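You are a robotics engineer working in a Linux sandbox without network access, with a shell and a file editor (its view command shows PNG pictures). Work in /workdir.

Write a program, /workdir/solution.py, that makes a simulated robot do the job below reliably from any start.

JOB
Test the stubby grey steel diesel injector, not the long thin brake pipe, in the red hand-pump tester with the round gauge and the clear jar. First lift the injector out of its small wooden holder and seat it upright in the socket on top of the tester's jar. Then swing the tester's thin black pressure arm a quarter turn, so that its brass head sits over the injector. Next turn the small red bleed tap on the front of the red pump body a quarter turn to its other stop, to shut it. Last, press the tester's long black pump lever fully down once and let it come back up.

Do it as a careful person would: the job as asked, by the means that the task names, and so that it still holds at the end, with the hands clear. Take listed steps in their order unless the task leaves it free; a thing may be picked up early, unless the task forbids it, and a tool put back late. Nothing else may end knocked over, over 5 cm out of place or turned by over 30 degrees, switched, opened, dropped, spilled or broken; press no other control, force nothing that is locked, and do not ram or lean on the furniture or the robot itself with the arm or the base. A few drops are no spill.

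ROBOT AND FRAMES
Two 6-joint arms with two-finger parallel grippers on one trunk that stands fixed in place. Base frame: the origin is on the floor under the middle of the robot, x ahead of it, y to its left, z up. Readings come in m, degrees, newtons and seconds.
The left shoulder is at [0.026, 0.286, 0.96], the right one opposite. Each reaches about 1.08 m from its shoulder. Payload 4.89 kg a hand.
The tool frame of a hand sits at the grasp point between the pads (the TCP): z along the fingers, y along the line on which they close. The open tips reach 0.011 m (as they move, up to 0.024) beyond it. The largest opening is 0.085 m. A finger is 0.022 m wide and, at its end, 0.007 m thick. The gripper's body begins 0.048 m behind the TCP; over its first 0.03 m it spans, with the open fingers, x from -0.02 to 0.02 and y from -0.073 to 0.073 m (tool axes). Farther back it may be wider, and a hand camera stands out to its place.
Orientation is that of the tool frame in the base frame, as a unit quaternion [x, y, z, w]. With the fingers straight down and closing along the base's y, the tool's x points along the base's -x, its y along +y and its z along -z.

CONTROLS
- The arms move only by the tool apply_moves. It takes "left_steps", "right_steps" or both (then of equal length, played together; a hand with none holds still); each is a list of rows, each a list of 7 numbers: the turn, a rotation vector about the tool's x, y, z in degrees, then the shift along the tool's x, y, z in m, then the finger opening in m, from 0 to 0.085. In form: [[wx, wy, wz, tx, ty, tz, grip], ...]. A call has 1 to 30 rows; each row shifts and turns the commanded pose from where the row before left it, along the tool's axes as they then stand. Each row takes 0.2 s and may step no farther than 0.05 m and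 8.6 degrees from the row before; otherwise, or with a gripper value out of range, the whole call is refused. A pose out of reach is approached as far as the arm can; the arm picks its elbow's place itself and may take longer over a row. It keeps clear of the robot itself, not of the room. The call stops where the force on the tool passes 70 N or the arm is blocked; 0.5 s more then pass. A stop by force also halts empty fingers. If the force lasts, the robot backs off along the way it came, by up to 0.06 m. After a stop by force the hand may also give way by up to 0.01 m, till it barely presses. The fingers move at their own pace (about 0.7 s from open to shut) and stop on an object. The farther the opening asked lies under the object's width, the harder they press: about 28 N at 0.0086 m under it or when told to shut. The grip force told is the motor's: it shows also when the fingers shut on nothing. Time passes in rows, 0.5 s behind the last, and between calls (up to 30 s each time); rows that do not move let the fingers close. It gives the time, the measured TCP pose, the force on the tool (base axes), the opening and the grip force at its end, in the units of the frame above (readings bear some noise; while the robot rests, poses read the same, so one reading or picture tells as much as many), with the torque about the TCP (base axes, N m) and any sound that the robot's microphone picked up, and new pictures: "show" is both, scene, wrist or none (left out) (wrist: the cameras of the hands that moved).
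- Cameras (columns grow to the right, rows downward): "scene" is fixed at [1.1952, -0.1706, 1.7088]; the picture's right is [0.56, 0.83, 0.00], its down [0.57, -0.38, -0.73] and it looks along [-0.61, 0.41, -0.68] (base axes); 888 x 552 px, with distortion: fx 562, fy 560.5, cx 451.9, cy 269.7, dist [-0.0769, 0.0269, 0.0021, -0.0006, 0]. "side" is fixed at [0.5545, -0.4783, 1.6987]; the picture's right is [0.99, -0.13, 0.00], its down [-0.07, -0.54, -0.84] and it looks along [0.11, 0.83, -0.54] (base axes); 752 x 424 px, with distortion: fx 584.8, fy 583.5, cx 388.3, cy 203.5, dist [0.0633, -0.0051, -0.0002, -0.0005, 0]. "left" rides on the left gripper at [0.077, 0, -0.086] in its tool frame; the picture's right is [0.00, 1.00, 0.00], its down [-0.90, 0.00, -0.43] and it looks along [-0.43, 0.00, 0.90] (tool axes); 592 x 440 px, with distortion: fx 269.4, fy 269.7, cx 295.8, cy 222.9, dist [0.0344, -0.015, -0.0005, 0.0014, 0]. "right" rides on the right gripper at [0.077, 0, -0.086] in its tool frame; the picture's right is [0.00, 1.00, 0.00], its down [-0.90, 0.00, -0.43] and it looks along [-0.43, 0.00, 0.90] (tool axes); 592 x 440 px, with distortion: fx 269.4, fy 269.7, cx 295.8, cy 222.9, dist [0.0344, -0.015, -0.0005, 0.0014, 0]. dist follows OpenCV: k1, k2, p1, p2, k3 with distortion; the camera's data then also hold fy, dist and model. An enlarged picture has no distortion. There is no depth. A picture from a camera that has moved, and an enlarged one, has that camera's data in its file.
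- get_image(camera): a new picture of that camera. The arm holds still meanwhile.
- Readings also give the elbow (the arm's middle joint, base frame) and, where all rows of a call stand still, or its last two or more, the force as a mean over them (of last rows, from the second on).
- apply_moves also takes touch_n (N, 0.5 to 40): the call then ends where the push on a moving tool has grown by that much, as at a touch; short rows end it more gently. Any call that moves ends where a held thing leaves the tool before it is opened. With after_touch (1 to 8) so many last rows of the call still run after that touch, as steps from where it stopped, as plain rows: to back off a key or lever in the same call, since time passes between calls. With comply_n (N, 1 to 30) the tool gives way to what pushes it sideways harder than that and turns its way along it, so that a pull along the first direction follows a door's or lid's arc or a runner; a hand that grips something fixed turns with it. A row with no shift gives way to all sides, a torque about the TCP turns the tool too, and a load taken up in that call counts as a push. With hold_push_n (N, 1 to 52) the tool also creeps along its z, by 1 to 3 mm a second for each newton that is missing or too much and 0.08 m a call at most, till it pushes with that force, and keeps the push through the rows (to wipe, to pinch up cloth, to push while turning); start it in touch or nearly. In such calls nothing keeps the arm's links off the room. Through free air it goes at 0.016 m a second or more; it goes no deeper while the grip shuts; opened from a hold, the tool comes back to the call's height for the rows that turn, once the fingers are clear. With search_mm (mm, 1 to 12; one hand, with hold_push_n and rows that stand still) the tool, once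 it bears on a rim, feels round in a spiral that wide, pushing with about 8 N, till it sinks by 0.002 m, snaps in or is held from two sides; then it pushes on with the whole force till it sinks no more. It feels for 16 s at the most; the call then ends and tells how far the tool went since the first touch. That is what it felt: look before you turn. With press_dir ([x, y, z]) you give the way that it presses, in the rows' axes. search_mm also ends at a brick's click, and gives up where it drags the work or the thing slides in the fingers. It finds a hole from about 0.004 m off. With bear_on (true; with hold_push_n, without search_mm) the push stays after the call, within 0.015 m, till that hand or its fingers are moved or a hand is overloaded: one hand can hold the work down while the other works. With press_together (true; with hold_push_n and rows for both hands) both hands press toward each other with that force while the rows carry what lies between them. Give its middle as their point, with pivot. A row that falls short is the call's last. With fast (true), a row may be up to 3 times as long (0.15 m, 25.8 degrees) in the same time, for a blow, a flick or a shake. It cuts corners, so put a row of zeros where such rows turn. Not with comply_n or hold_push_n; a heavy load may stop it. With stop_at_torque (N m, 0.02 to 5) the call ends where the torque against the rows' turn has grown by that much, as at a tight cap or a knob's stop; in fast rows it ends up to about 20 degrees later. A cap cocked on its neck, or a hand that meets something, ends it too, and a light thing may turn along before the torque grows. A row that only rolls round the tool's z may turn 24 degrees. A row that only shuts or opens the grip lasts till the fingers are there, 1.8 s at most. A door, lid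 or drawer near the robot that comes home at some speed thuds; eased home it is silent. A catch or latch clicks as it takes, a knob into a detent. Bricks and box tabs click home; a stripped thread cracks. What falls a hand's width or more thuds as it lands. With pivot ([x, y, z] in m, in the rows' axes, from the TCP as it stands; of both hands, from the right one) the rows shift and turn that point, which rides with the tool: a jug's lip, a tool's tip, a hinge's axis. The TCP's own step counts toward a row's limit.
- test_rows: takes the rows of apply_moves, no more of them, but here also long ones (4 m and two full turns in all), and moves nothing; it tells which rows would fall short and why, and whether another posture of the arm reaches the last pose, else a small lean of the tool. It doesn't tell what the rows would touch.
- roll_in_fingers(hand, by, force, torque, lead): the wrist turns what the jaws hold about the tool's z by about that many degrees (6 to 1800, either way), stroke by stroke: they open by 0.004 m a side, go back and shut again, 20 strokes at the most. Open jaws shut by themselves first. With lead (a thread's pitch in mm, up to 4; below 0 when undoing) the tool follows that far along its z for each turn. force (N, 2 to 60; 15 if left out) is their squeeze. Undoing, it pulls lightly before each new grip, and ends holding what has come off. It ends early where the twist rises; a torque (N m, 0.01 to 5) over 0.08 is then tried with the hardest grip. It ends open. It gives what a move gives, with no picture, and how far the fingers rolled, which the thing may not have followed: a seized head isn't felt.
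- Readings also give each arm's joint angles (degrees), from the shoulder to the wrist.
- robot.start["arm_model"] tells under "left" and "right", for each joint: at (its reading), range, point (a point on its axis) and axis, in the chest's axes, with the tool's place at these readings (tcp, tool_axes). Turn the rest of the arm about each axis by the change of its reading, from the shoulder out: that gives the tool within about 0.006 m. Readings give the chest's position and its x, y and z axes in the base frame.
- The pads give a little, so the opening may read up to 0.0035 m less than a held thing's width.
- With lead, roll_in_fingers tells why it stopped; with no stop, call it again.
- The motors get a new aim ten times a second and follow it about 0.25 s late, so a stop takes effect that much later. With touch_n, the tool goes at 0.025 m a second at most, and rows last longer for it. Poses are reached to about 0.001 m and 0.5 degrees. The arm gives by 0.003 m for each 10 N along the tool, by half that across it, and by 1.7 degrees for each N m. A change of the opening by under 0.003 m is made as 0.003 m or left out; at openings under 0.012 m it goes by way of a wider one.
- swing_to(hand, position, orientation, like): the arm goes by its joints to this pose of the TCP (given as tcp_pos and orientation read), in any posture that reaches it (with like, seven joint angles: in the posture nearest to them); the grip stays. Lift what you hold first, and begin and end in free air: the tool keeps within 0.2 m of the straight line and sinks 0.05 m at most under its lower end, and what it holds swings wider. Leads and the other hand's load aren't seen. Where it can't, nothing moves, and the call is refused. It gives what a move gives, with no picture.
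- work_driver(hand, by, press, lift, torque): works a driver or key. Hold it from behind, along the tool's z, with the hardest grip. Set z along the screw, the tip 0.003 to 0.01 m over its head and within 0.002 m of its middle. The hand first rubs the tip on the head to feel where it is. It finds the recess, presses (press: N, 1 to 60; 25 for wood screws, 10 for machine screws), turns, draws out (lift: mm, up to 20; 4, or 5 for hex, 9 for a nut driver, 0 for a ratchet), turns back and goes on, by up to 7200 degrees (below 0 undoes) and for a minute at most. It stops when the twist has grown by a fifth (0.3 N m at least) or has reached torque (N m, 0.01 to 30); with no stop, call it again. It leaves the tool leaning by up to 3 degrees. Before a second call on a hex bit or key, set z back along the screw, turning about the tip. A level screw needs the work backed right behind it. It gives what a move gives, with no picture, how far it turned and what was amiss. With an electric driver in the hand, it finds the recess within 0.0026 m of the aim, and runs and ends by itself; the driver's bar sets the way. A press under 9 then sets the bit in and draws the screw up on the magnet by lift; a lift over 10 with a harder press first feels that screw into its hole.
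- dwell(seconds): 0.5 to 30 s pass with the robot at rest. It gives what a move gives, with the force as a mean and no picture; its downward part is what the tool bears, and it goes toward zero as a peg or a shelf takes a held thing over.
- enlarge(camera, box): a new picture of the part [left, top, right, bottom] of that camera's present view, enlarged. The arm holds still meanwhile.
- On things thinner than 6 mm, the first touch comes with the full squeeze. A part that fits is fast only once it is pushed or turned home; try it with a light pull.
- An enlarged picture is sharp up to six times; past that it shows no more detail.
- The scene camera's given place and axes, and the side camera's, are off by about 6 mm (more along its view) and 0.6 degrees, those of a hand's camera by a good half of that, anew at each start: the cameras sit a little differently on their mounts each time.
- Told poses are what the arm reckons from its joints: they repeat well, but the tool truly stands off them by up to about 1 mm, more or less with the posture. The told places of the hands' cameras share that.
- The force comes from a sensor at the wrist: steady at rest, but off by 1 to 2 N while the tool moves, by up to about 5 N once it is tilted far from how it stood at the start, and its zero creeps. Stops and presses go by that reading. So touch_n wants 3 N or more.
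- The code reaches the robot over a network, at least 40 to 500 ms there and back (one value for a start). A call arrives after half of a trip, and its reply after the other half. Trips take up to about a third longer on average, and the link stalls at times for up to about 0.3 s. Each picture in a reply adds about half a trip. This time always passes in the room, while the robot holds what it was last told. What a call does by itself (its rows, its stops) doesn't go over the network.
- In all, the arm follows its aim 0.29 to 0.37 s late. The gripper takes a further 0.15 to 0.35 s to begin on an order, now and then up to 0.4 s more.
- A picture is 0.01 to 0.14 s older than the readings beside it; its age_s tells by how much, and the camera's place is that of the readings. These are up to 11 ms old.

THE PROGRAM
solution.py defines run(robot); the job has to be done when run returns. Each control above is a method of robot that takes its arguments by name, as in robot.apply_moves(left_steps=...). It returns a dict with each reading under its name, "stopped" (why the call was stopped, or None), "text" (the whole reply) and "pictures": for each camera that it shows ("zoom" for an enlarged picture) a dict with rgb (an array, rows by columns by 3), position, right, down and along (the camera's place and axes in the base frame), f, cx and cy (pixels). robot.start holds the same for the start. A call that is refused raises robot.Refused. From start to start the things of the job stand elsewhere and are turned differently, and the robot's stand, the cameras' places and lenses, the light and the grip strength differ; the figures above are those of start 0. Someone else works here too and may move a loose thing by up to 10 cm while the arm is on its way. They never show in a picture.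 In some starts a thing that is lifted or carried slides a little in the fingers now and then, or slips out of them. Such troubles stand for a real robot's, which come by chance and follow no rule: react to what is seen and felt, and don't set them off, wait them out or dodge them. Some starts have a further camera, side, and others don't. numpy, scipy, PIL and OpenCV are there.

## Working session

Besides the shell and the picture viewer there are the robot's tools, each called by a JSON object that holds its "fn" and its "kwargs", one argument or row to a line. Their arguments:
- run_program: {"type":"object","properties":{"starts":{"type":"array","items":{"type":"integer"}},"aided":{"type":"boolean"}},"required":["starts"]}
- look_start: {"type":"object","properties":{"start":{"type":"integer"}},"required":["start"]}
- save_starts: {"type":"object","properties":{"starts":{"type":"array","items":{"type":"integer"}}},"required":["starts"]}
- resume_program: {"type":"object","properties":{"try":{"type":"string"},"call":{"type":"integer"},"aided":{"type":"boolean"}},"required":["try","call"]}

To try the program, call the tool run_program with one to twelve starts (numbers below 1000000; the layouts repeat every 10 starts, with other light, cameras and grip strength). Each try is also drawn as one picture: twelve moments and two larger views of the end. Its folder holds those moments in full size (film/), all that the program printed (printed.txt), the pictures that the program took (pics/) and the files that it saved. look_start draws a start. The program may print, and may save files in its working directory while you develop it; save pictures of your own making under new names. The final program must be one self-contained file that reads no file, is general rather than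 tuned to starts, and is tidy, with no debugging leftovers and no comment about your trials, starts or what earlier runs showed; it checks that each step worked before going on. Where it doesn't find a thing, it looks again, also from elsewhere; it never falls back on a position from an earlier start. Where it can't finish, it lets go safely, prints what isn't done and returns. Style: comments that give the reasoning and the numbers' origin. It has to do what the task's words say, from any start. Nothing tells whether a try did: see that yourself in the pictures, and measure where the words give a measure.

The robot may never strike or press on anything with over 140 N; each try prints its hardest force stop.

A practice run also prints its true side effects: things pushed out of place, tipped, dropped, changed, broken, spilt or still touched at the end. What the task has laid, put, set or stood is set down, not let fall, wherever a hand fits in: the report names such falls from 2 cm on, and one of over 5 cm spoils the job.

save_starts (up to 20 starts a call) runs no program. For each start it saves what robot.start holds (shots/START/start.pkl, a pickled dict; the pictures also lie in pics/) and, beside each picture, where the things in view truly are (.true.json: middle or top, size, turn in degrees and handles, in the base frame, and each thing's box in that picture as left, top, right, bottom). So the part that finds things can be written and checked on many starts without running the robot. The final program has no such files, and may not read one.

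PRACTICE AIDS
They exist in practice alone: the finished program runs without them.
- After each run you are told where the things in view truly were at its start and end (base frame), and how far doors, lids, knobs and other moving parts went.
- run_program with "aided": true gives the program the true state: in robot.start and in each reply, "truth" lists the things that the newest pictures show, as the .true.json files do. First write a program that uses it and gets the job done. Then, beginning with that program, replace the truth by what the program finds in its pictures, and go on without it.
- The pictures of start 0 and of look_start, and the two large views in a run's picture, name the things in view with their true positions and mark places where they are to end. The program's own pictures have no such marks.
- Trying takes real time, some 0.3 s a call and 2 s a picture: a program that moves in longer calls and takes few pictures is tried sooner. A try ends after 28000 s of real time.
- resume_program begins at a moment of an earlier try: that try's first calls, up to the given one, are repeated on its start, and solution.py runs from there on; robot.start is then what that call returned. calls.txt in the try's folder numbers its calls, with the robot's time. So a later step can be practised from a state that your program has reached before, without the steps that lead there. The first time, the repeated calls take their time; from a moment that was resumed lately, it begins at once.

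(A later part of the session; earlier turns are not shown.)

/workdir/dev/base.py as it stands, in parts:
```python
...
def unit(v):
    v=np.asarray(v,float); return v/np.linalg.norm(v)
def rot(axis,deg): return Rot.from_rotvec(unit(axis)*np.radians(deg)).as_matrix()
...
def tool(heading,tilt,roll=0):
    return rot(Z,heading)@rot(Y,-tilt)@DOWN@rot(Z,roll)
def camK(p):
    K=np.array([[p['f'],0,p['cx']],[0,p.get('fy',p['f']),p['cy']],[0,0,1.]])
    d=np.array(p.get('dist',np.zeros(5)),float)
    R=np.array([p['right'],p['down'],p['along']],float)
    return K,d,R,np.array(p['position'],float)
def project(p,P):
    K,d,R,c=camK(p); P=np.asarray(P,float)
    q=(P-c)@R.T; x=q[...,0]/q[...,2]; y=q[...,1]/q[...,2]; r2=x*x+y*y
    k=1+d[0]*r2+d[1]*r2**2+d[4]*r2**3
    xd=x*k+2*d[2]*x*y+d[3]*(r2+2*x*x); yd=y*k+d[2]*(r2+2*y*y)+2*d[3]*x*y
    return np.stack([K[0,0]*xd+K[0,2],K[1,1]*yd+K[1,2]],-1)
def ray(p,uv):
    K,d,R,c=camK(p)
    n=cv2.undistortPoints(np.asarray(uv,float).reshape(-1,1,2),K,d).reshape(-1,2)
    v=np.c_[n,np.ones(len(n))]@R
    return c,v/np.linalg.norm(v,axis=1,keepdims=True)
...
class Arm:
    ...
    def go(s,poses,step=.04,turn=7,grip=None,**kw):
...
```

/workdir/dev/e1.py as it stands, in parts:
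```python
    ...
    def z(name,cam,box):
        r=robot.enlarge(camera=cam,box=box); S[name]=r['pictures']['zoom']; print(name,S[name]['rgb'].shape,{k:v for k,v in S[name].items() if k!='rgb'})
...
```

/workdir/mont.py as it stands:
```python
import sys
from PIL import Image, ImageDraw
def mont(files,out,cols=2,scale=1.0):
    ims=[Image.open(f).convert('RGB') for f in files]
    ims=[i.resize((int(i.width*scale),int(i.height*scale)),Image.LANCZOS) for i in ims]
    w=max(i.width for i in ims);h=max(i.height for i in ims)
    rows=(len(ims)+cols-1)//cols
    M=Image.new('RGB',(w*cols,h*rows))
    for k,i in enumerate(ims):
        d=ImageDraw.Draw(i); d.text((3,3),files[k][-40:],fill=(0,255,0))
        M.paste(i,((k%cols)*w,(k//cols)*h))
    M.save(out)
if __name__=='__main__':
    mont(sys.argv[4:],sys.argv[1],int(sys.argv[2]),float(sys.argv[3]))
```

View /tmp/m1.png

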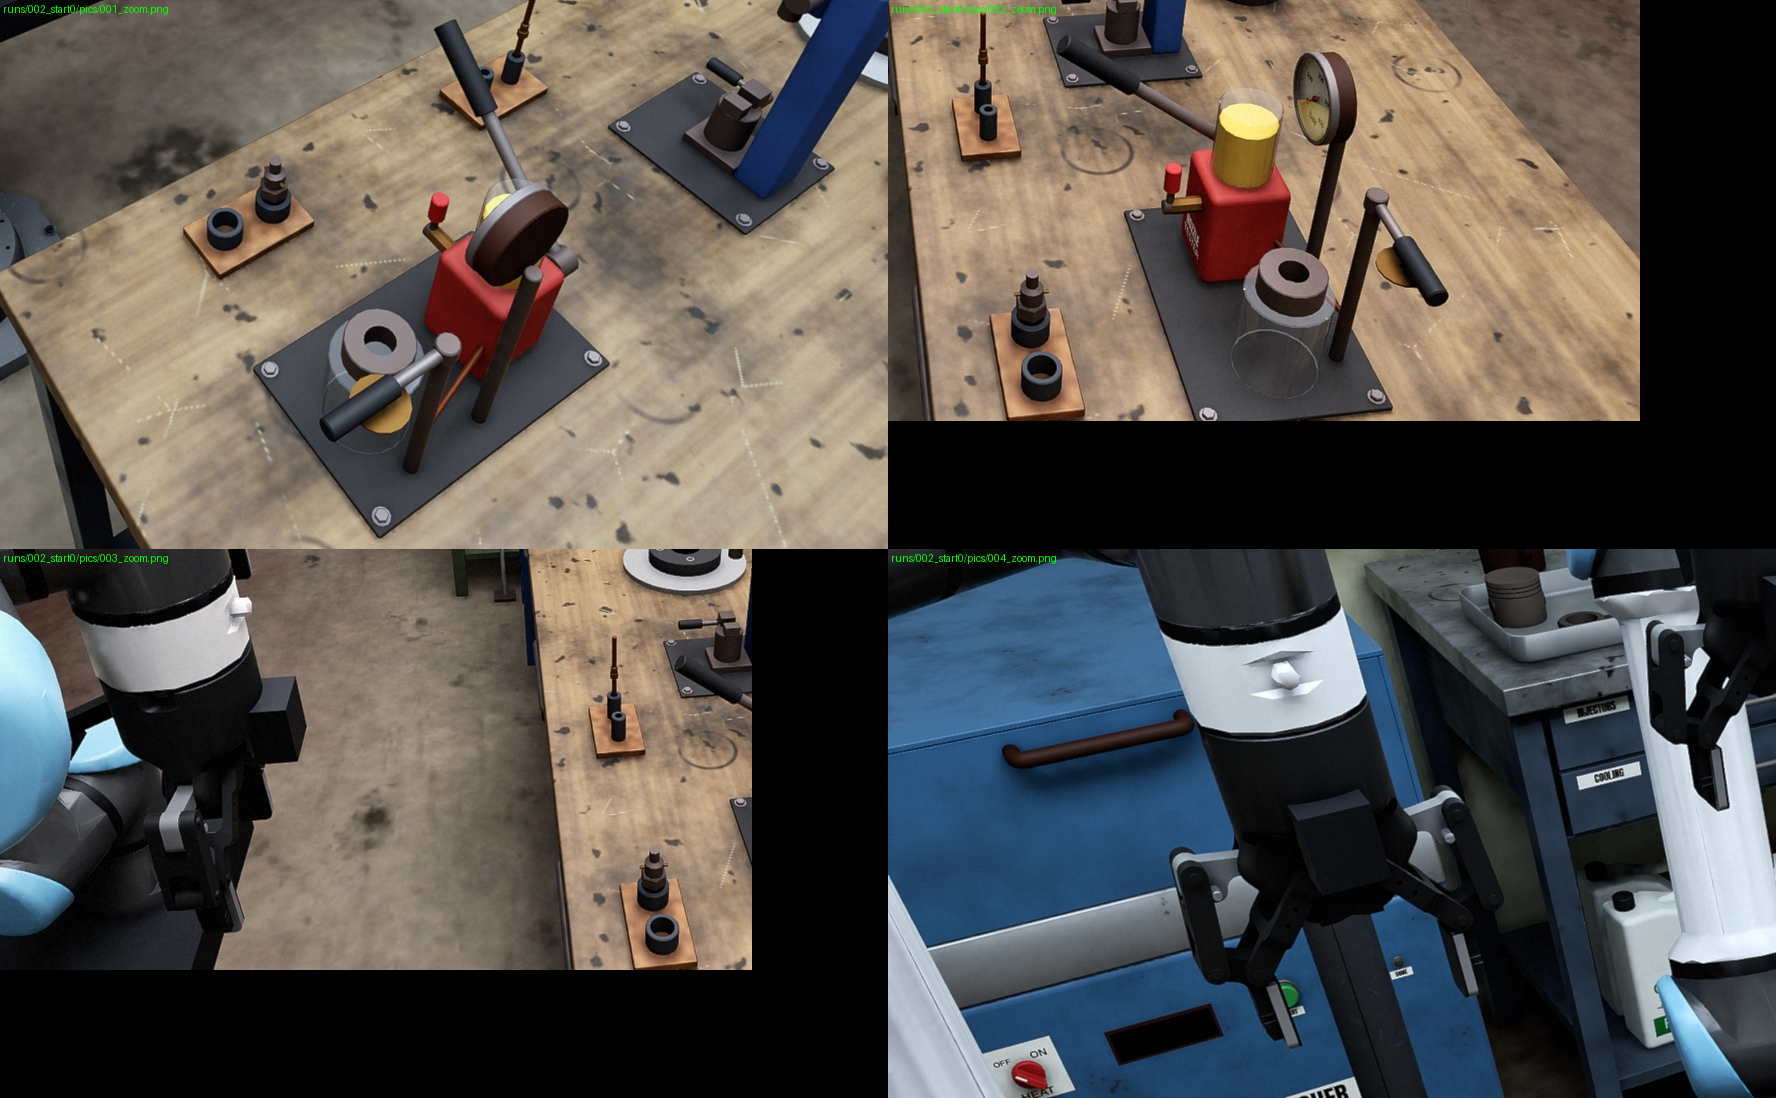

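View /tmp/m2.png

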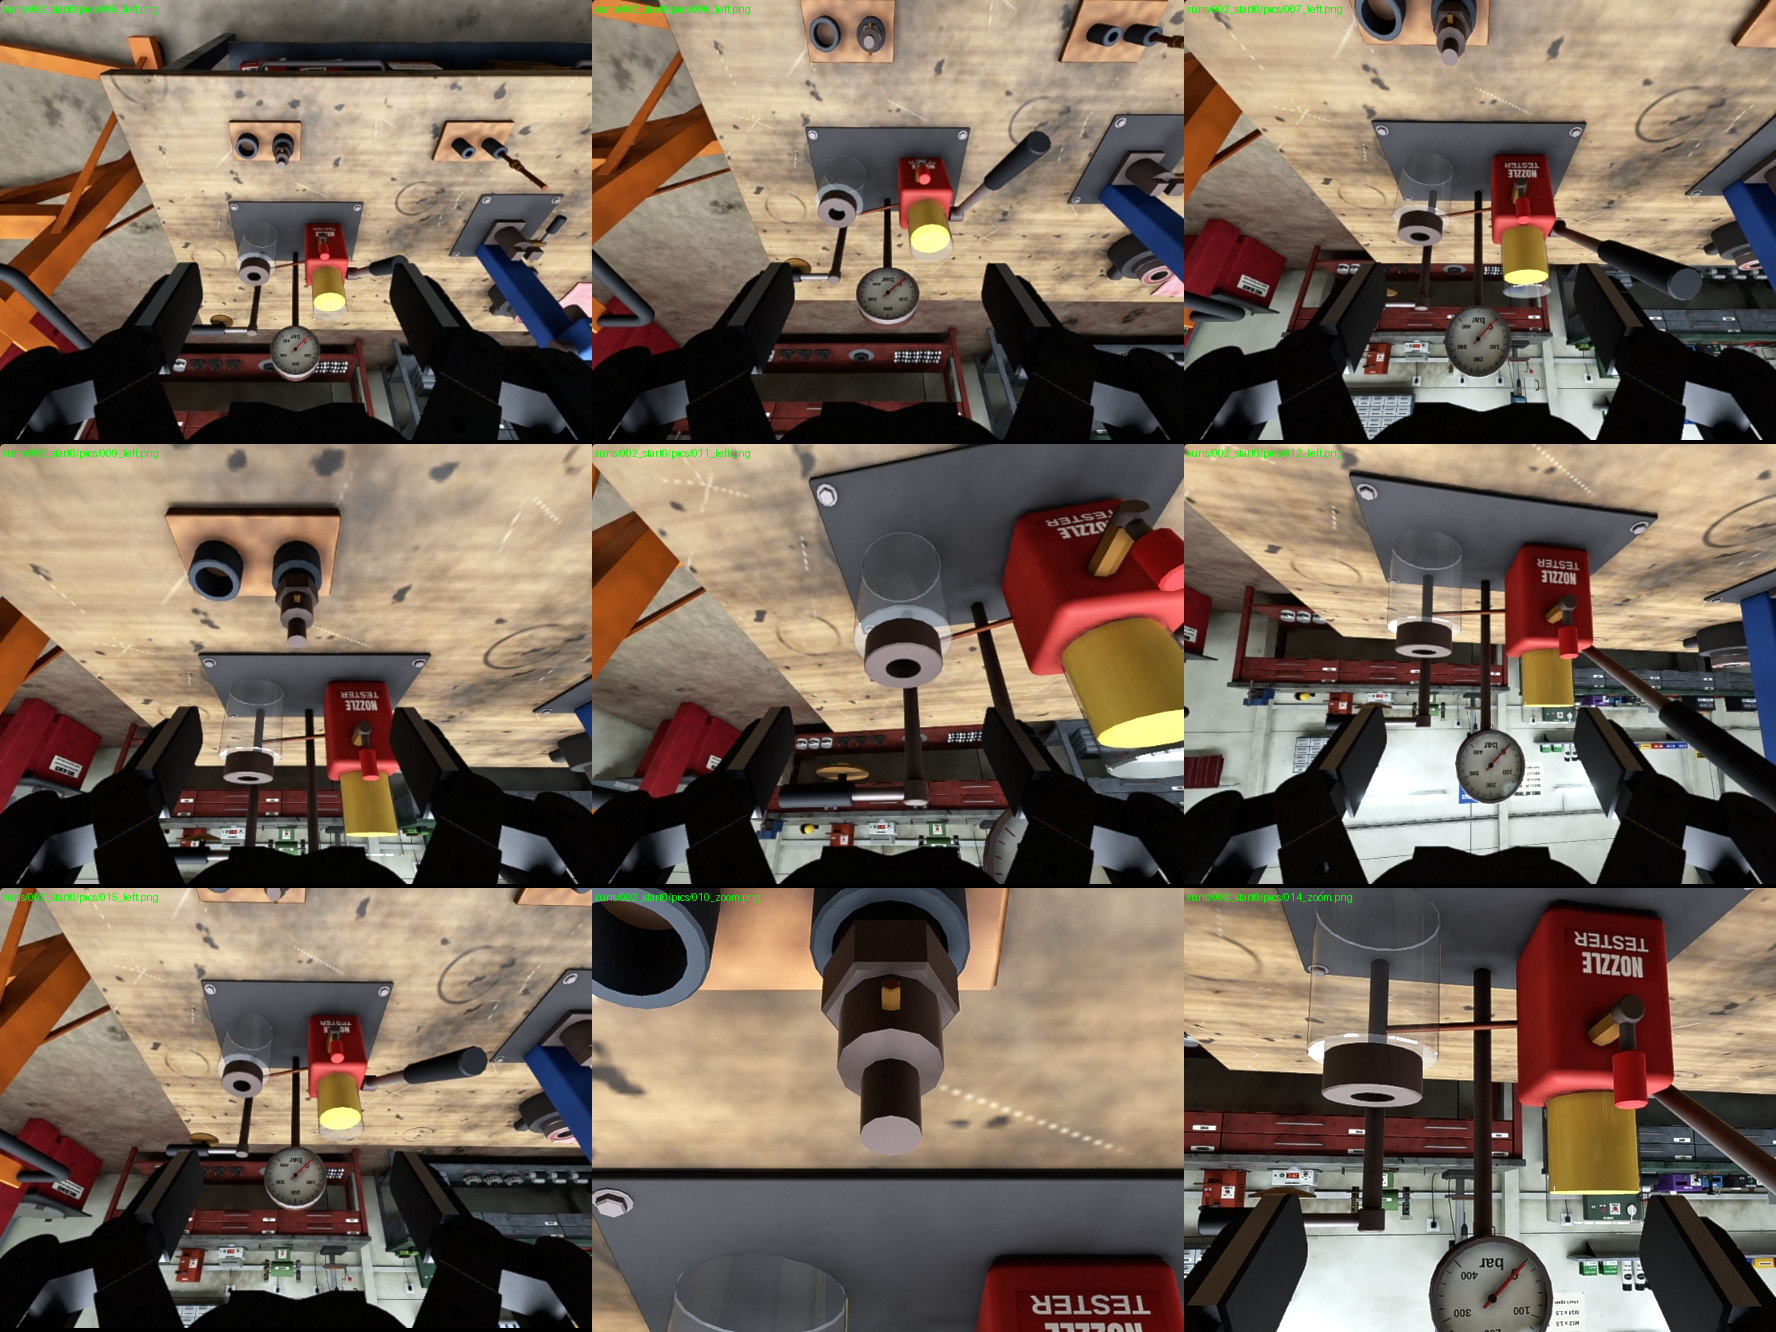

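```bash
cd /workdir; cat > dev/m1.py <<'E'
import sys; sys.path.insert(0,'dev')
from base import *
np.set_printoptions(precision=4,suppress=True)
S=pickle.load(open('runs/002_start0/e1.pkl','rb'))
O=np.array([.92,.17,.86])
def tri(name,*obs):
    A=np.zeros((3,3));b=np.zeros(3)
    for k,uv in obs:
        c,v=ray(S[k],uv);M=np.eye(3)-np.outer(v[0],v[0]);A+=M;b+=M@c
    P=np.linalg.solve(A,b);print(name,P-O,[np.round(project(S[k],P)-uv,1) for k,uv in obs])
def onz(name,k,uv,z):
    c,v=ray(S[k],uv);print(name,c+v[0]*(z-c[2])/v[0,2]-O)
tri('bolt fr',('w3',(210,219)),('w4',(235,51)),('w5',(183,48)),('w1',(223,134)))
tri('bolt fl',('w3',(419,220)),('w5',(456,84)),('w1',(369,135)))
tri('corner fr',('w3',(198,212)),('w4',(218,36)),('w5',(166,33)),('w1',(214,128)))
tri('corner fl',('w3',(431,212)),('w5',(474,74)),('w1',(378,128)))
for n,uv in dict(bfr=(269,369),bbr=(380,516),bbl=(593,357),cfr=(254,369),cbr=(381,536),cbl=(608,360),post=(411,467),gpost=(480,417)).items(): onz(n,'sc_t',uv,.866)
onz('sock','sc_t',(377,337),.96)
tri('gauge',('w5',(306,322)),('w2',(294,340)),('w1',(295,295)),('w6',(294,288)))
tri('yellow top',('w2',(342,276)),('w1',(338,238)),('w6',(339,230)),('w0',(329,302)))
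tri('knob top',('w1',(332,179)),('w6',(337,169)),('w2',(339,218)),('w5',(384,213)),('w3',(371,335)))
tri('lever end',('w1',(444,142)),('w6',(473,171)),('w2',(501,284)))
tri('inj top',('w3',(297,196)),('w2',(266,58)),('w1',(277,43)),('w0',(282,162)))
tri('arm end',('sc_t',(329,430)),('si_t',(549,298)))
tri('arm grip',('sc_t',(395,388)),('si_t',(514,245)))
tri('arm hub',('sc_t',(448,343)),('si_t',(489,194)))
tri('gpost top',('sc_t',(533,274)),('si_t',(458,105)))
tri('press bolt',('sc_t',(623,126)),('si_t',(184,78)))
E
python3 dev/m1.py
```

```text
bolt fr [-0.0793 -0.0457  0.0041] [array([0.4, 0.2]), array([ 0.8, -1.8]), array([ 0.4, -0.4]), array([-1. ,  0.7])]
bolt fl [-0.0816  0.2061  0.0087] [array([-0.8,  0.6]), array([-1.6,  0.2]), array([ 1.3, -0.9])]
corner fr [-0.0893 -0.0574  0.0013] [array([0.8, 0.4]), array([-1. , -0.2]), array([-1., -1.]), array([0.3, 0.1])]
corner fl [-0.0902  0.2194  0.0028] [array([-0. ,  0.3]), array([-0.9, -0. ]), array([ 0.4, -0.4])]
bfr [-0.0757 -0.0421  0.006 ]
bbr [ 0.0799 -0.0434  0.006 ]
bbl [0.0812 0.2141 0.006 ]
cfr [-0.0833 -0.0536  0.006 ]
cbr [ 0.0923 -0.053   0.006 ]
cbl [0.091  0.2233 0.006 ]
post [0.0639 0.0051 0.006 ]
gpost [0.0647 0.0856 0.006 ]
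sock [-0.0097  0.0166  0.1   ]
gauge [0.0317 0.0797 0.2477] [array([-0.6, -0.3]), array([-0.3,  0. ]), array([ 0.4, -1. ]), array([0.4, 1. ])]
yellow top [-0.0003  0.1402  0.1767] [array([-0.7,  0.2]), array([-0.1,  0.1]), array([-0. ,  0.7]), array([ 0.6, -0.8])]
knob top [-0.0746  0.13    0.1366] [array([ 0.5, -1.2]), array([-0.7,  1. ]), array([0.2, 1.5]), array([ 0.5, -1.3]), array([-0.5, -0.4])]
lever end [-0.1704  0.2052  0.2369] [array([ 2.1, -1.4]), array([-2.1,  1.6]), array([-0.8, -0.7])]
inj top [-0.2207  0.0595  0.0859] [array([-0.4, -1.6]), array([-0.4, -2. ]), array([ 0.3, -1.3]), array([0.1, 2.2])]
arm end [ 0.0614 -0.1023  0.1901] [array([-1.7,  3.6]), array([-2.2, -3. ])]
arm grip [ 0.0622 -0.0428  0.1871] [array([-1.3,  2.9]), array([-1.6, -2.3])]
arm hub [0.061  0.0069 0.1982] [array([-1.3,  2.9]), array([-1.5, -2.4])]
gpost top [0.063  0.0846 0.2294] [array([ 0.7, -2.1]), array([0.9, 1.6])]
press bolt [-0.097   0.478  -0.0077] [array([-0.9,  2.1]), array([-0.8, -1.9])]
```

```bash
cd /workdir; cat > dev/geo.py <<'E'
from collections import namedtuple
from scipy.optimize import least_squares
Part=namedtuple('Part','name round centre axes half')
def box(name,lo,hi):
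    lo,hi=np.array(lo,float),np.array(hi,float)
    return Part(name,False,(lo+hi)/2,np.eye(3),(hi-lo)/2)
def rod(name,a,b,r):
    a,b=np.array(a,float),np.array(b,float);z=unit(b-a)
    x=unit(np.cross(Y if abs(z[1])<.9 else X,z))
    return Part(name,True,(a+b)/2,np.column_stack([x,np.cross(z,x),z]),np.array([r,r,np.linalg.norm(b-a)/2]))
def post(name,x,y,z0,z1,r): return rod(name,(x,y,z0),(x,y,z1),r)
def moved(parts,R,t): return [p._replace(centre=R@p.centre+t,axes=R@p.axes) for p in parts]
def hit(part,eye,d):
    o=(eye-part.centre)@part.axes/part.half; d=d@part.axes/part.half+1e-12
    t1,t2=(-1-o)/d,(1-o)/d; lo,hi=np.minimum(t1,t2),np.maximum(t1,t2)
    if part.round:
        a=(d[:,:2]**2).sum(1);b=d[:,:2]@o[:2];disc=b*b-a*(o[:2]@o[:2]-1);s=np.sqrt(np.maximum(disc,0))
        lo=np.maximum(lo[:,2],(-b-s)/a);hi=np.minimum(hi[:,2],(-b+s)/a)
    else: lo,hi=lo.max(1),hi.min(1)
    return np.where((lo<hi)&(lo>0),lo,np.inf)
def outline(part,eye,step):
    """points in unit-part coords, tangents, outward"""
    o=(eye-part.centre)@part.axes/part.half; P=[];T=[]
    def line(a,b):
        n=int(np.clip(np.linalg.norm((b-a)*part.half)/step,1,30)); s=(np.arange(n)[:,None]+.5)/n
        P.append(a+s*(b-a));T.append(np.tile(b-a,(n,1)))
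    if part.round:
        rho=np.hypot(*o[:2]);az=np.arctan2(o[1],o[0])
        if rho>1:
            for s in(-1,1):
                a=az+s*np.arccos(1/rho); line(np.array([np.cos(a),np.sin(a),-1]),np.array([np.cos(a),np.sin(a),1]))
        n=int(np.clip(2*np.pi*part.half[0]/step,8,48));a=np.arange(n)*2*np.pi/n
        for s in(-1,1):
            k=(s*o[2]>1)|(rho*np.cos(a-az)>1)
            if part.half[2]<3e-4 and s*o[2]<0: continue
            P.append(np.c_[np.cos(a),np.sin(a),np.full(n,s)][k]);T.append(np.c_[-np.sin(a),np.cos(a),np.zeros(n)][k])
    else:
        E=np.eye(3)
        for i in range(3):
            j,k=(i+1)%3,(i+2)%3
            for s in(-1,1):
                for u in(-1,1):
                    if (s*o[j]>1)!=(u*o[k]>1): line(s*E[j]+u*E[k]-E[i],s*E[j]+u*E[k]+E[i])
    return np.vstack(P),np.vstack(T)
def world(part,P): return (P*part.half)@part.axes.T+part.centre
def adj(p,c):
    K,d,R,pos=camK(p);R2=Rot.from_rotvec(c[:3]).as_matrix()@R
    q=dict(p);q.update(right=R2[0],down=R2[1],along=R2[2],position=pos+c[3:]@R);return q
def samples(parts,pic,px=5):
    eye=np.array(pic['position']);I=[];L=[];W=[];TT=[]
    for i,p in enumerate(parts):
        P,T=outline(p,eye,px*np.linalg.norm(p.centre-eye)/pic['f'])
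        I.append(np.full(len(P),i));L.append(P);W.append(world(p,P));TT.append((T*p.half)@p.axes.T)
    I,L,W,TT=np.concatenate(I),np.vstack(L),np.vstack(W),np.vstack(TT)
    d=W-eye;r=np.linalg.norm(d,axis=1);d/=r[:,None];ok=d@pic['along']>.3
    for i,p in enumerate(parts): ok&=(hit(p,eye,d)>r-.0008)|(I==i)
    uv=project(pic,W);t=project(pic,W+1e-4*TT/np.linalg.norm(TT,axis=1,keepdims=True))-uv
    n=np.c_[t[:,1],-t[:,0]];n/=np.linalg.norm(n,axis=1,keepdims=True)+1e-12
    h,w=pic['rgb'].shape[:2];ok&=(uv>5).all(1)&(uv<[w-6,h-6]).all(1)
    if 'mask' in pic: ok[ok]&=pic['mask'][uv[ok,1].astype(int),uv[ok,0].astype(int)]==0
    return I[ok],L[ok],uv[ok],n[ok]
def match(pic,uv,n,reach):
    if 'img' not in pic: pic['img']=cv2.GaussianBlur(pic['rgb'].astype(np.float32),(0,0),.7)
    s=np.arange(-reach-1,reach+1.01,.5);t=np.c_[-n[:,1],n[:,0]];v=0
    for o in(-1.5,0,1.5):
        q=(uv[:,None]+s[None,:,None]*n[:,None]+o*t[:,None]).astype(np.float32)
        v=v+cv2.remap(pic['img'],q[...,0],q[...,1],cv2.INTER_LINEAR,borderMode=cv2.BORDER_REPLICATE)/3
    g=np.linalg.norm(v[:,2:]-v[:,:-2],axis=2);s=s[1:-1]
    pk=(g[:,1:-1]>=g[:,:-2])&(g[:,1:-1]>g[:,2:])&(g[:,1:-1]>8)
    sc=pk*np.sqrt(g[:,1:-1])*np.exp(-.5*(s[1:-1]/(.7*reach))**2);k=sc.argmax(1)+1;r=np.arange(len(k))
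    a,b,c=g[r,k-1],g[r,k],g[r,k+1]
    return s[k]+.25*(a-c)/np.minimum(a-2*b+c,-1e-6),sc.max(1)>0
def draw(parts,pic,scale=2):
    I,L,uv,n=samples(parts,pic,2);im=cv2.resize(pic['rgb'],None,fx=scale,fy=scale,interpolation=cv2.INTER_CUBIC)[...,::-1].copy()
    for u in uv: cv2.circle(im,tuple(np.round((u+.5)*scale-.5).astype(int)),1,(0,255,0),-1)
    return im
E
cat > dev/cal1.py <<'E'
import sys; sys.path.insert(0,'dev')
from base import *
exec(open('dev/geo.py').read())
np.set_printoptions(precision=4,suppress=True)
D0=dict(px0=-.09,px1=.09,py0=-.058,py1=.22,pz=.006,bx=.08,by0=-.047,by1=.208,br=.008,sr=.025,sz0=.08,bore=.0135,
 qx0=-.04,qx1=.04,qy0=.10,qy1=.18,qz=.12,yy=.14,yr=.027,yz=.177,kx=-.074,kz0=.116,kz1=.136,kr=.007,
 gx0=.03,gx1=.052,gy=.08,gz=.248,gr=.045,gpx=.06,gpr=.007,apr=.007,ar=.005,a0=.045,a1=.11,agr=.009,dr=.022,dz=.183,
 l0=.15,l1=.235,lgr=.011,lr=.006,ly=.203,lel=36.3,hr=.009,hz0=.193,hz1=.207,
 wx=.028,wy=.058,wz=.012,cr=.019,cz=.034,cb=.014,ir=.0105,iz=.076,tr=.006,tz=.092,hx0=.04,hx1=.054,hxr=.0135)
def model(D):
    g=type('g',(),D)
    P=[box('plate',(g.px0,g.py0,0),(g.px1,g.py1,g.pz))]
    for x in(-g.bx,g.bx):
        for y in(g.by0,g.by1): P.append(post('bolt',x,y,g.pz,g.pz+.0015,g.br))
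    P+=[post('sock',0,0,g.sz0,.1,g.sr),post('bore',0,0,.1,.1002,g.bore),box('pump',(g.qx0,g.qy0,g.pz),(g.qx1,g.qy1,g.qz)),post('fuel',0,g.yy,g.qz,g.yz,g.yr),
     post('knob',g.kx,.13,g.kz0,g.kz1,g.kr),rod('gauge',(g.gx0,g.gy,g.gz),(g.gx1,g.gy,g.gz),g.gr),post('gp',g.gpx,g.gy,g.pz,.24,g.gpr),post('ap',.06,0,g.pz,g.hz0,g.apr),post('hub',.06,0,g.hz0,g.hz1,g.hr),
     rod('arm',(.06,-.008,.2),(.06,-g.a0,.2),g.ar),rod('grip',(.06,-g.a0,.2),(.06,-g.a1,.2),g.agr),post('disc',.06,-.06,g.dz-.002,g.dz+.002,g.dr)]
    e=np.array([-np.cos(np.radians(g.lel)),0,np.sin(np.radians(g.lel))]);o=np.array([.02,g.ly,.1])
    P+=[rod('lev',o,o+g.l0*e,g.lr),rod('lg',o+g.l0*e,o+g.l1*e,g.lgr)]
    H=[box('wood',(-g.wx,-g.wy,0),(g.wx,g.wy,g.wz))]
    for y in(-.03,.03): H+=[post('cup',0,y,g.wz,g.cz,g.cr),post('cb',0,y,g.cz,g.cz+.0002,g.cb)]
    H+=[post('hex',0,.03,g.hx0,g.hx1,g.hxr),post('ib',0,.03,g.hx1,g.iz,g.ir),post('it',0,.03,g.iz,g.tz,g.tr)]
    return P,H
if __name__=='__main__':
  S=pickle.load(open('runs/002_start0/e1.pkl','rb'))
  mask=np.zeros((440,592),np.uint8)
  cv2.fillPoly(mask,[np.array([(0,335),(110,318),(170,255),(205,255),(210,300),(170,400),(420,400),(383,300),(386,255),(420,255),(485,318),(592,335),(592,440),(0,440)])],1)
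  V=[(S[k],0) for k in S if k[0]=='w']
  for p,_ in V:p['mask']=mask
  V+=[(S['inj'],0),(S['front'],0),(S['sc_t'],1),(S['si_t'],2)]
  keys=list(D0);x=np.r_[np.zeros(18),[D0[k] for k in keys]];x0=x.copy()
  sig=np.r_[[.005]*3,[.003]*3,[.01]*3,[.006]*3,[.01]*3,[.006]*3,[1 if k=='lel' else .004 for k in keys]]
  def build(x):
    P,H=model(dict(zip(keys,x[18:])));return moved(P,np.eye(3),np.array([.92,.17,.86]))+moved(H,np.eye(3),np.array([.7,.198,.86]))
  for it,reach in enumerate([8,8,6,6,4,4,4,3,3,2,2]):
    parts=build(x);M=[]
    for p,c in V:
        q=adj(p,x[6*c:6*c+6]);I,L,uv,n=samples(parts,q);s,ok=match(q,uv,n,reach*(3 if c and it<4 else 2 if p['f']>400 else 1));p['img']=q['img'];M.append((I[ok],L[ok],(uv+s[:,None]*n)[ok],n[ok]))
    sg=sig.copy()
    if it<4: sg[18:]*=.01
    def res(x):
        parts=build(x);C=np.array([p.centre for p in parts]);A=np.array([p.axes*p.half for p in parts]);r=[]
        for (p,c),(I,L,uv,n) in zip(V,M):
            e=((project(adj(p,x[6*c:6*c+6]),C[I]+np.einsum('nij,nj->ni',A[I],L))-uv)*n).sum(1)/(2 if p['f']>400 else 1)
            k=reach/4;r.append(np.sign(e)*k*np.sqrt(np.log1p((e/k)**2)))
        return np.r_[np.concatenate(r),(x-x0)/sg]
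    o=least_squares(res,x,x_scale=sg,max_nfev=8);x=o.x;print(reach,len(o.fun),np.median(abs(o.fun)))
  print(x[:18].reshape(3,6));print({k:round(float(v),4) for k,v in zip(keys,x[18:])})
  parts=build(x)
  for i,(p,c) in enumerate(V): cv2.imwrite('/tmp/v%d.png'%i,draw(parts,adj(p,x[6*c:6*c+6]),1.5 if c==0 else 1))
E
time python3 dev/cal1.py; python3 mont.py /tmp/m1.png 2 1 /tmp/v{3,7,8,9}.png
```

```text
8 7645 1.196276081092141
8 7651 1.0401941115357507
6 7511 0.9031577913010561
6 7503 0.8837785358532173
4 7255 0.46642010585332366
4 7461 0.44694218880300224
4 7475 0.4459337735948516
3 7385 0.4032964246962257
3 7375 0.3922076526695125
2 7178 0.3406291883585105
2 7158 0.3387702052492898
[[ 0.0013 -0.0063  0.004  -0.0025  0.0021 -0.0012]
 [ 0.0015  0.0056  0.0035 -0.0026 -0.0013 -0.0029]
 [-0.0056  0.0036  0.0057  0.006   0.004   0.0021]]
{'px0': -0.0912, 'px1': 0.0892, 'py0': -0.0594, 'py1': 0.219, 'pz': 0.0047, 'bx': 0.0781, 'by0': -0.048, 'by1': 0.2085, 'br': 0.0077, 'sr': 0.0295, 'sz0': 0.0841, 'bore': 0.0133, 'qx0': -0.0381, 'qx1': 0.0377, 'qy0': 0.1024, 'qy1': 0.1781, 'qz': 0.1175, 'yy': 0.1405, 'yr': 0.0281, 'yz': 0.1805, 'kx': -0.0721, 'kz0': 0.1132, 'kz1': 0.1383, 'kr': 0.0081, 'gx0': 0.026, 'gx1': 0.0488, 'gy': 0.0802, 'gz': 0.2494, 'gr': 0.0401, 'gpx': 0.0597, 'gpr': 0.0065, 'apr': 0.0066, 'ar': 0.0047, 'a0': 0.049, 'a1': 0.109, 'agr': 0.0088, 'dr': 0.0215, 'dz': 0.1824, 'l0': 0.1469, 'l1': 0.2361, 'lgr': 0.0107, 'lr': 0.0059, 'ly': 0.2027, 'lel': 36.1406, 'hr': 0.0092, 'hz0': 0.1924, 'hz1': 0.2066, 'wx': 0.0303, 'wy': 0.0585, 'wz': 0.014, 'cr': 0.0184, 'cz': 0.0351, 'cb': 0.0131, 'ir': 0.011, 'iz': 0.073, 'tr': 0.0059, 'tz': 0.0912, 'hx0': 0.044, 'hx1': 0.0572, 'hxr': 0.015}
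real	0m28.855s
user	0m43.749s
sys	0m0.216s
```

View /tmp/m1.png

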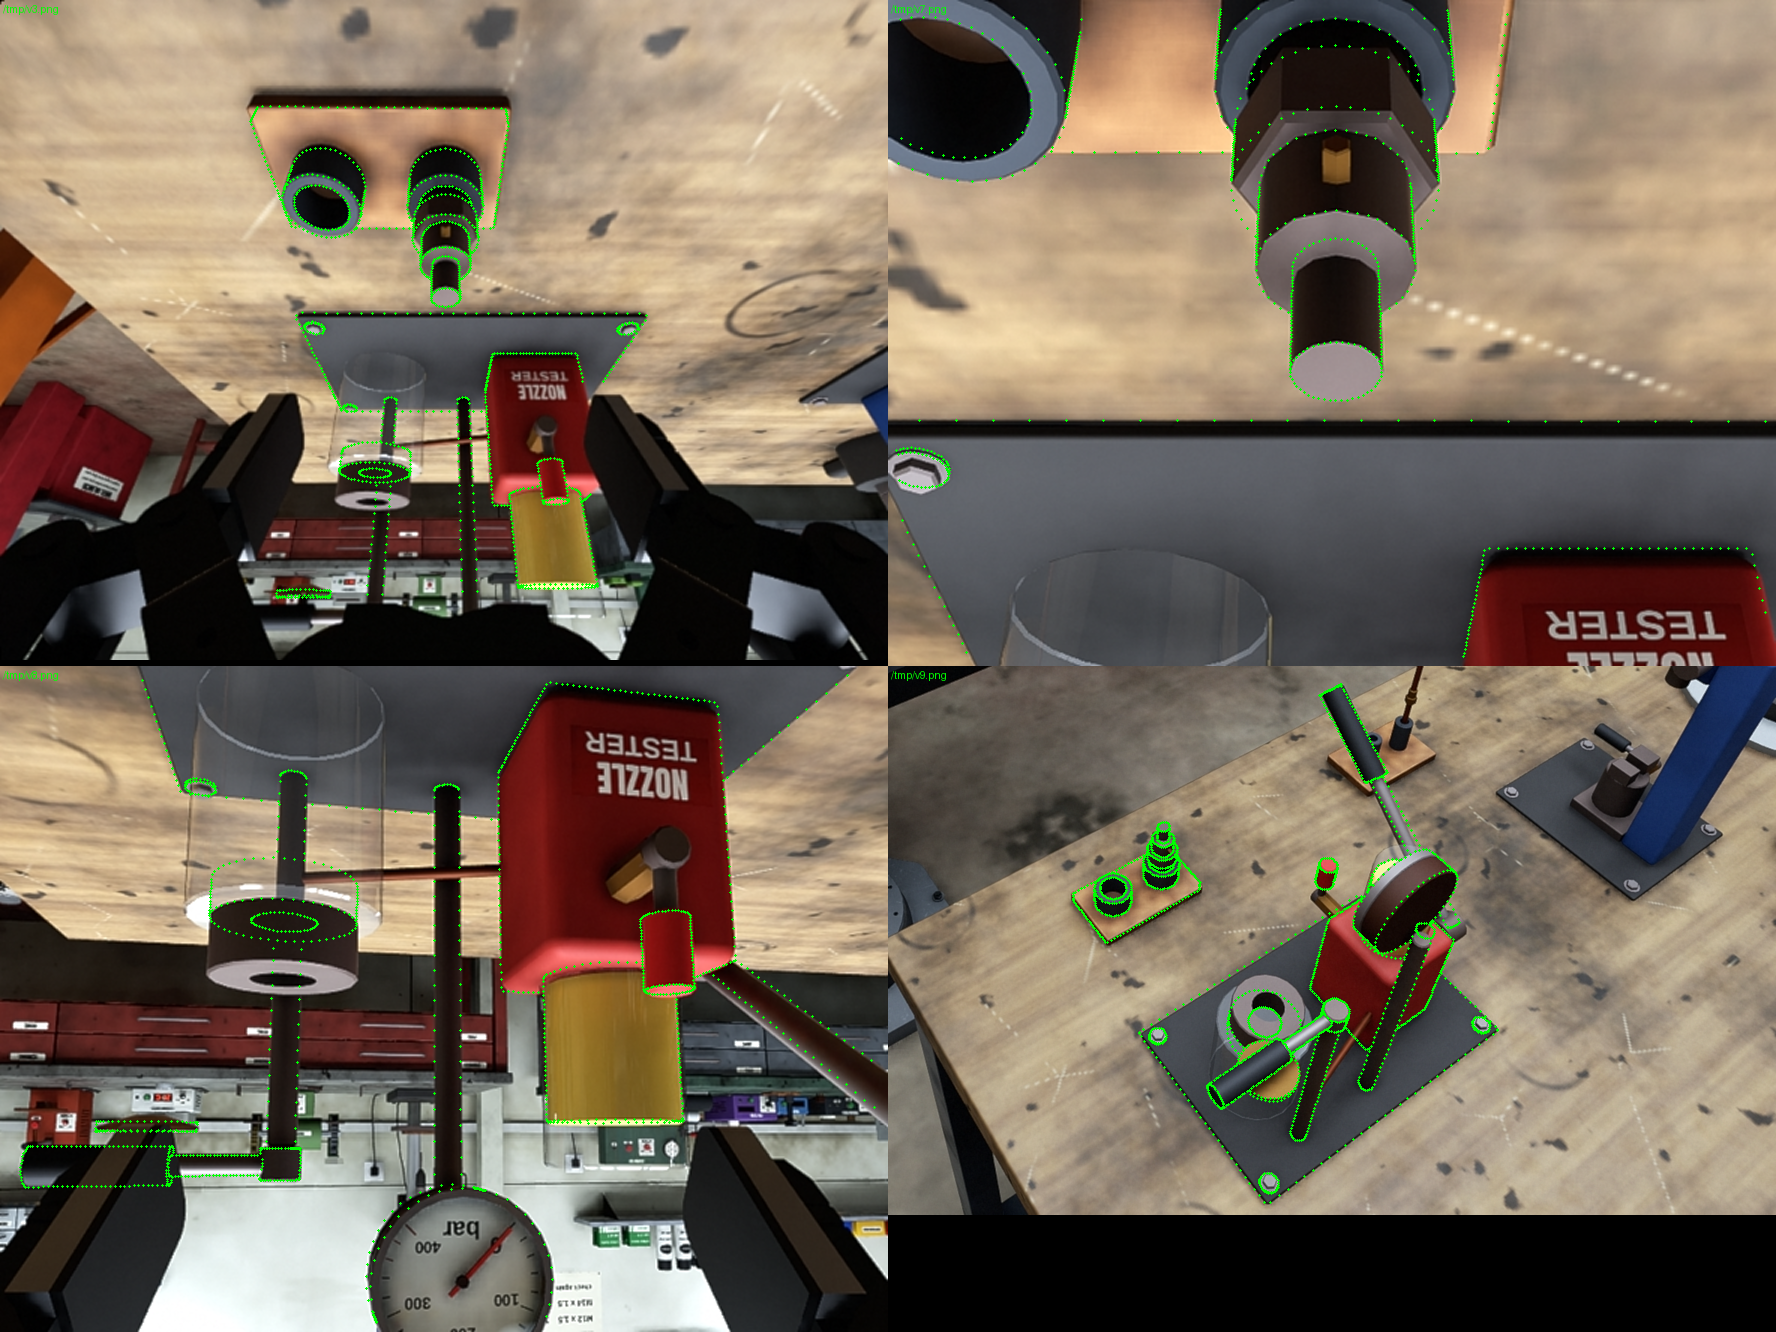

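```bash
cd /workdir; python3 - <<'E'
import re
s=open('dev/cal1.py').read()
s=s.replace("post('sock',0,0,g.sz0,.1,g.sr),post('bore',0,0,.1,.1002,g.bore)","post('sock',0,0,g.sz0,g.sz1,g.sr),post('bore',0,0,g.sz1,g.sz1+.0002,g.bore)")
s=s.replace("sr=.025,sz0=.08","sr=.029,sz0=.1,sz1=.12").replace("g.pz,.24,g.gpr","g.pz,.233,g.gpr").replace("wz=.012,cr","wz=.012,cr").replace("gr=.045","gr=.04").replace("gx0=.03,gx1=.052","gx0=.029,gx1=.05")
open('dev/cal1.py','w').write(s)
E
export OMP_NUM_THREADS=1; time python3 dev/cal1.py | tail -5; python3 mont.py /tmp/m1.png 2 1 /tmp/v{4,10}.png
```

```text
2 7535 0.33448924711619277
[[ 0.002  -0.0063  0.0041 -0.0025  0.0018 -0.0013]
 [ 0.002   0.0054  0.0038 -0.003  -0.0017 -0.003 ]
 [-0.0057  0.0034  0.0061  0.0056  0.0043  0.0019]]
{'px0': -0.0914, 'px1': 0.0893, 'py0': -0.0594, 'py1': 0.2191, 'pz': 0.0046, 'bx': 0.0781, 'by0': -0.0481, 'by1': 0.2086, 'br': 0.0077, 'sr': 0.0296, 'sz0': 0.0998, 'sz1': 0.1236, 'bore': 0.0128, 'qx0': -0.038, 'qx1': 0.0377, 'qy0': 0.1024, 'qy1': 0.1782, 'qz': 0.1174, 'yy': 0.1406, 'yr': 0.0281, 'yz': 0.1804, 'kx': -0.0723, 'kz0': 0.1131, 'kz1': 0.1382, 'kr': 0.0081, 'gx0': 0.0259, 'gx1': 0.0487, 'gy': 0.0802, 'gz': 0.2494, 'gr': 0.0401, 'gpx': 0.0598, 'gpr': 0.0066, 'apr': 0.0066, 'ar': 0.0046, 'a0': 0.0489, 'a1': 0.1091, 'agr': 0.0088, 'dr': 0.0215, 'dz': 0.1824, 'l0': 0.1469, 'l1': 0.236, 'lgr': 0.0107, 'lr': 0.0059, 'ly': 0.2029, 'lel': 36.0864, 'hr': 0.0092, 'hz0': 0.1924, 'hz1': 0.2065, 'wx': 0.0305, 'wy': 0.0586, 'wz': 0.0135, 'cr': 0.0184, 'cz': 0.0348, 'cb': 0.0132, 'ir': 0.011, 'iz': 0.0727, 'tr': 0.006, 'tz': 0.091, 'hx0': 0.0437, 'hx1': 0.0568, 'hxr': 0.015}
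real	0m25.056s
user	0m24.616s
sys	0m0.264s
```

View /tmp/m1.png

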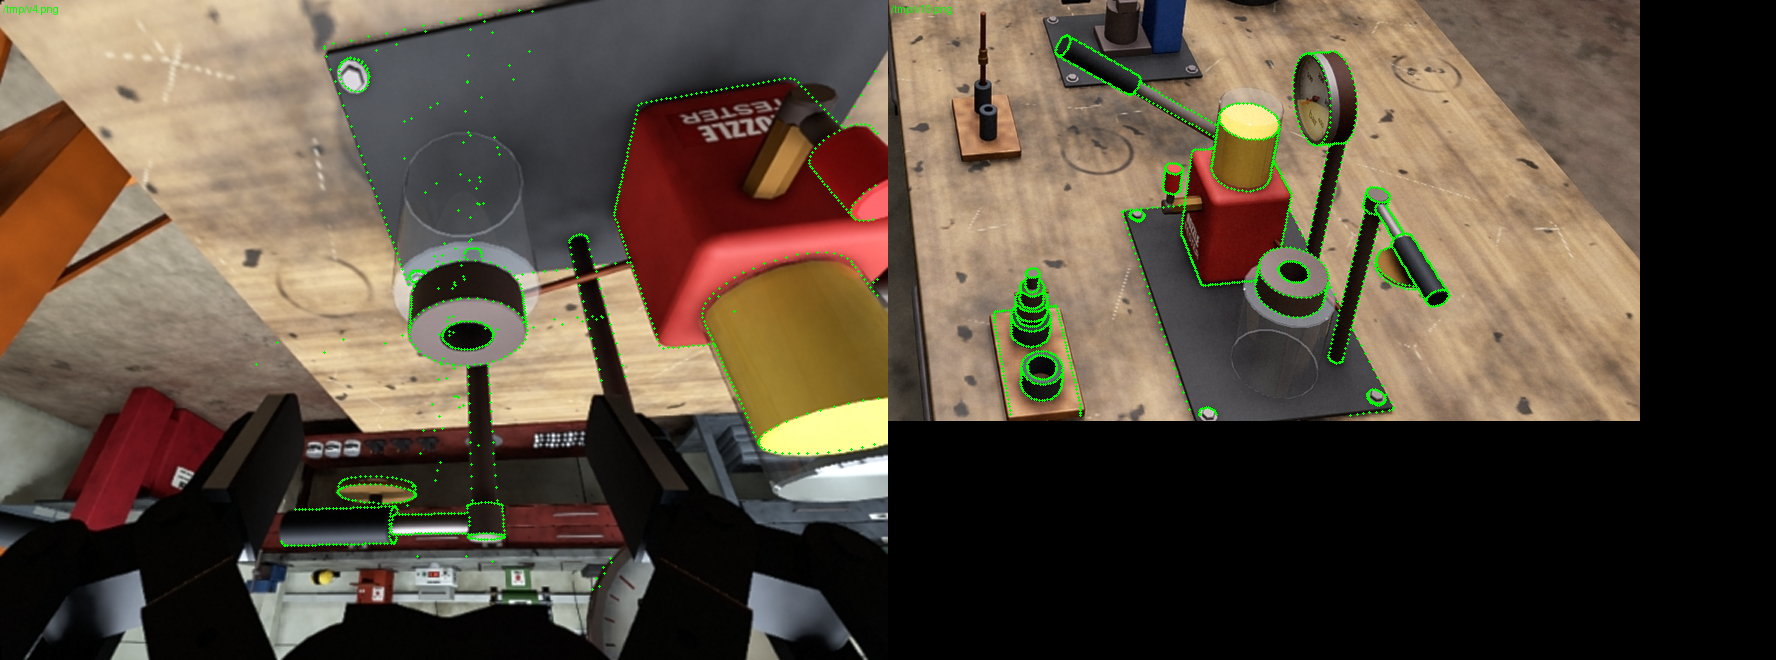

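```bash
cd /workdir; cat > dev/e2.py <<'E'
def run(robot):
    S={}
    T={t['name']:t for t in robot.start['truth']} if isinstance(robot.start['truth'],list) else {t['name']:t for t in robot.start['truth']['things']}
    h=T['diesel nozzle tester holder'];yaw=h['yaw']+90;RT=rot(Z,yaw);O=np.array(h['top'])-.1*Z
    W=lambda *p:O+RT@np.array(p)
    hand='left' if O[1]>-.3 else 'right'
    a=Arm(robot,hand)
    def keep(n,r): S[n]=r['pictures'][hand];S[n]['tcp']=(a.p,a.R,r[hand+'_grip_width']);print('   ',n,[(t['name'][-8:],t.get('now'),) if 'now' in t else (t['name'][-8:],t.get('centre'),t.get('tilt'),t.get('yaw')) for t in r['truth'] if 'injector' in t['name'] or ('tester' in t['name'] and 'now' in t)])
    foot=np.array(T['diesel injector']['centre'])-.04*Z
    R=tool(yaw,30);g=foot+.054*Z
    a.go([(g+.15*Z-.05*RT@X,R),(g+.07*Z,R)],grip=.06)
    keep('pre',a.go([(g,R)],step=.015,show='wrist'))
    keep('grip',a.go([(g,R)],grip=0,show='wrist'))
    keep('lift',a.go([(g+.05*Z,R)],step=.01,show='wrist'))
    S['liftz']=robot.enlarge(camera=hand,box=[226,170,366,370])['pictures']['zoom']
    s=W(0,0,.154)
    keep('over',a.go([(g+.14*Z,R),(s+.05*Z,R),(s+.032*Z,R)],step=.025,show='wrist'))
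    keep('in',a.go([(s-.004*Z,R)],step=.003,touch_n=6,show='wrist'));print(a.last['text'][:600])
    keep('open',a.go([(a.p,a.R)],grip=.05,show='wrist'))
    keep('up',a.go([(s+.04*Z-.06*R[:,2],R)],step=.02,show='wrist'))
    def arc(R,pivot,axis,e0,L,r,edge,pt,ang,off=0):
        e=RT@rot(axis,ang)@e0;n=unit(np.cross(R@edge,e));n*=np.sign(n@np.cross(RT@axis,e))
        return (W(*pivot)+L*e-n*(r+off)-R@np.array(pt),R)
    def work(name,R,pivot,axis,e0,L,r,edge,pt,angs,back=False):
        f=lambda ang,off=0:arc(R,pivot,axis,e0,L,r,edge,pt,ang,off)
        p0=f(0,.01)[0]
        a.go([(a.p+.02*Z,a.R),(p0-.05*R[:,2]+.03*Z,R)],grip=0)
        keep(name+'0',a.go([(p0-.04*R[:,2],R),(p0,R)],step=.015,show='wrist'))
        last=0
        for an in angs:
            keep(name+str(an),a.go([f(x) for x in np.linspace(last,an,int(abs(an-last)/5)+2)],step=.006,show='wrist'));last=an
        for k in range(2):
            a.last=robot.apply_moves(**{hand+'_steps':[[0]*7]*3});print('  zero',a.p,a.last[hand+'_ft_force'])
        if back: a.go([f(x) for x in np.linspace(last,0,12)]+[f(0,.01)],step=.02)
        else: a.go([f(last,.01)],step=.006)
        keep(name+'e',a.go([(a.p-.05*R[:,2]+.05*Z,R)],step=.02,show='wrist'))
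    work('arm',tool(yaw,45),(.06,0,.2),-Z,-Y,.097,.009,Z,(.011,.007,.005),[15,45,70,80,88,93])
    work('tap',tool(yaw,30),(-.072,.13,.09),X,Z,.038,.008,X,(0,-.007,.024),[15,45,75,88,96])
    a.go([(W(-.15,.1,.34),a.R)])
    e=rot(Y,36)@-X
    work('lev',tool(yaw,20,90),(.02,.203,.1),-Y,e,.215,.011,X,(0,-.007,.024),[5,20,30,35,37],True)
    pickle.dump(S,open('e2.pkl','wb'))
E
cat dev/base.py dev/e2.py > solution.py; python3 -c "
import sys;sys.path.insert(0,'dev')
from base import *
print(tool(0,20,90).round(2))"
```

```text
[[-0.    0.94  0.34]
 [ 1.    0.    0.  ]
 [-0.    0.34 -0.94]]
```

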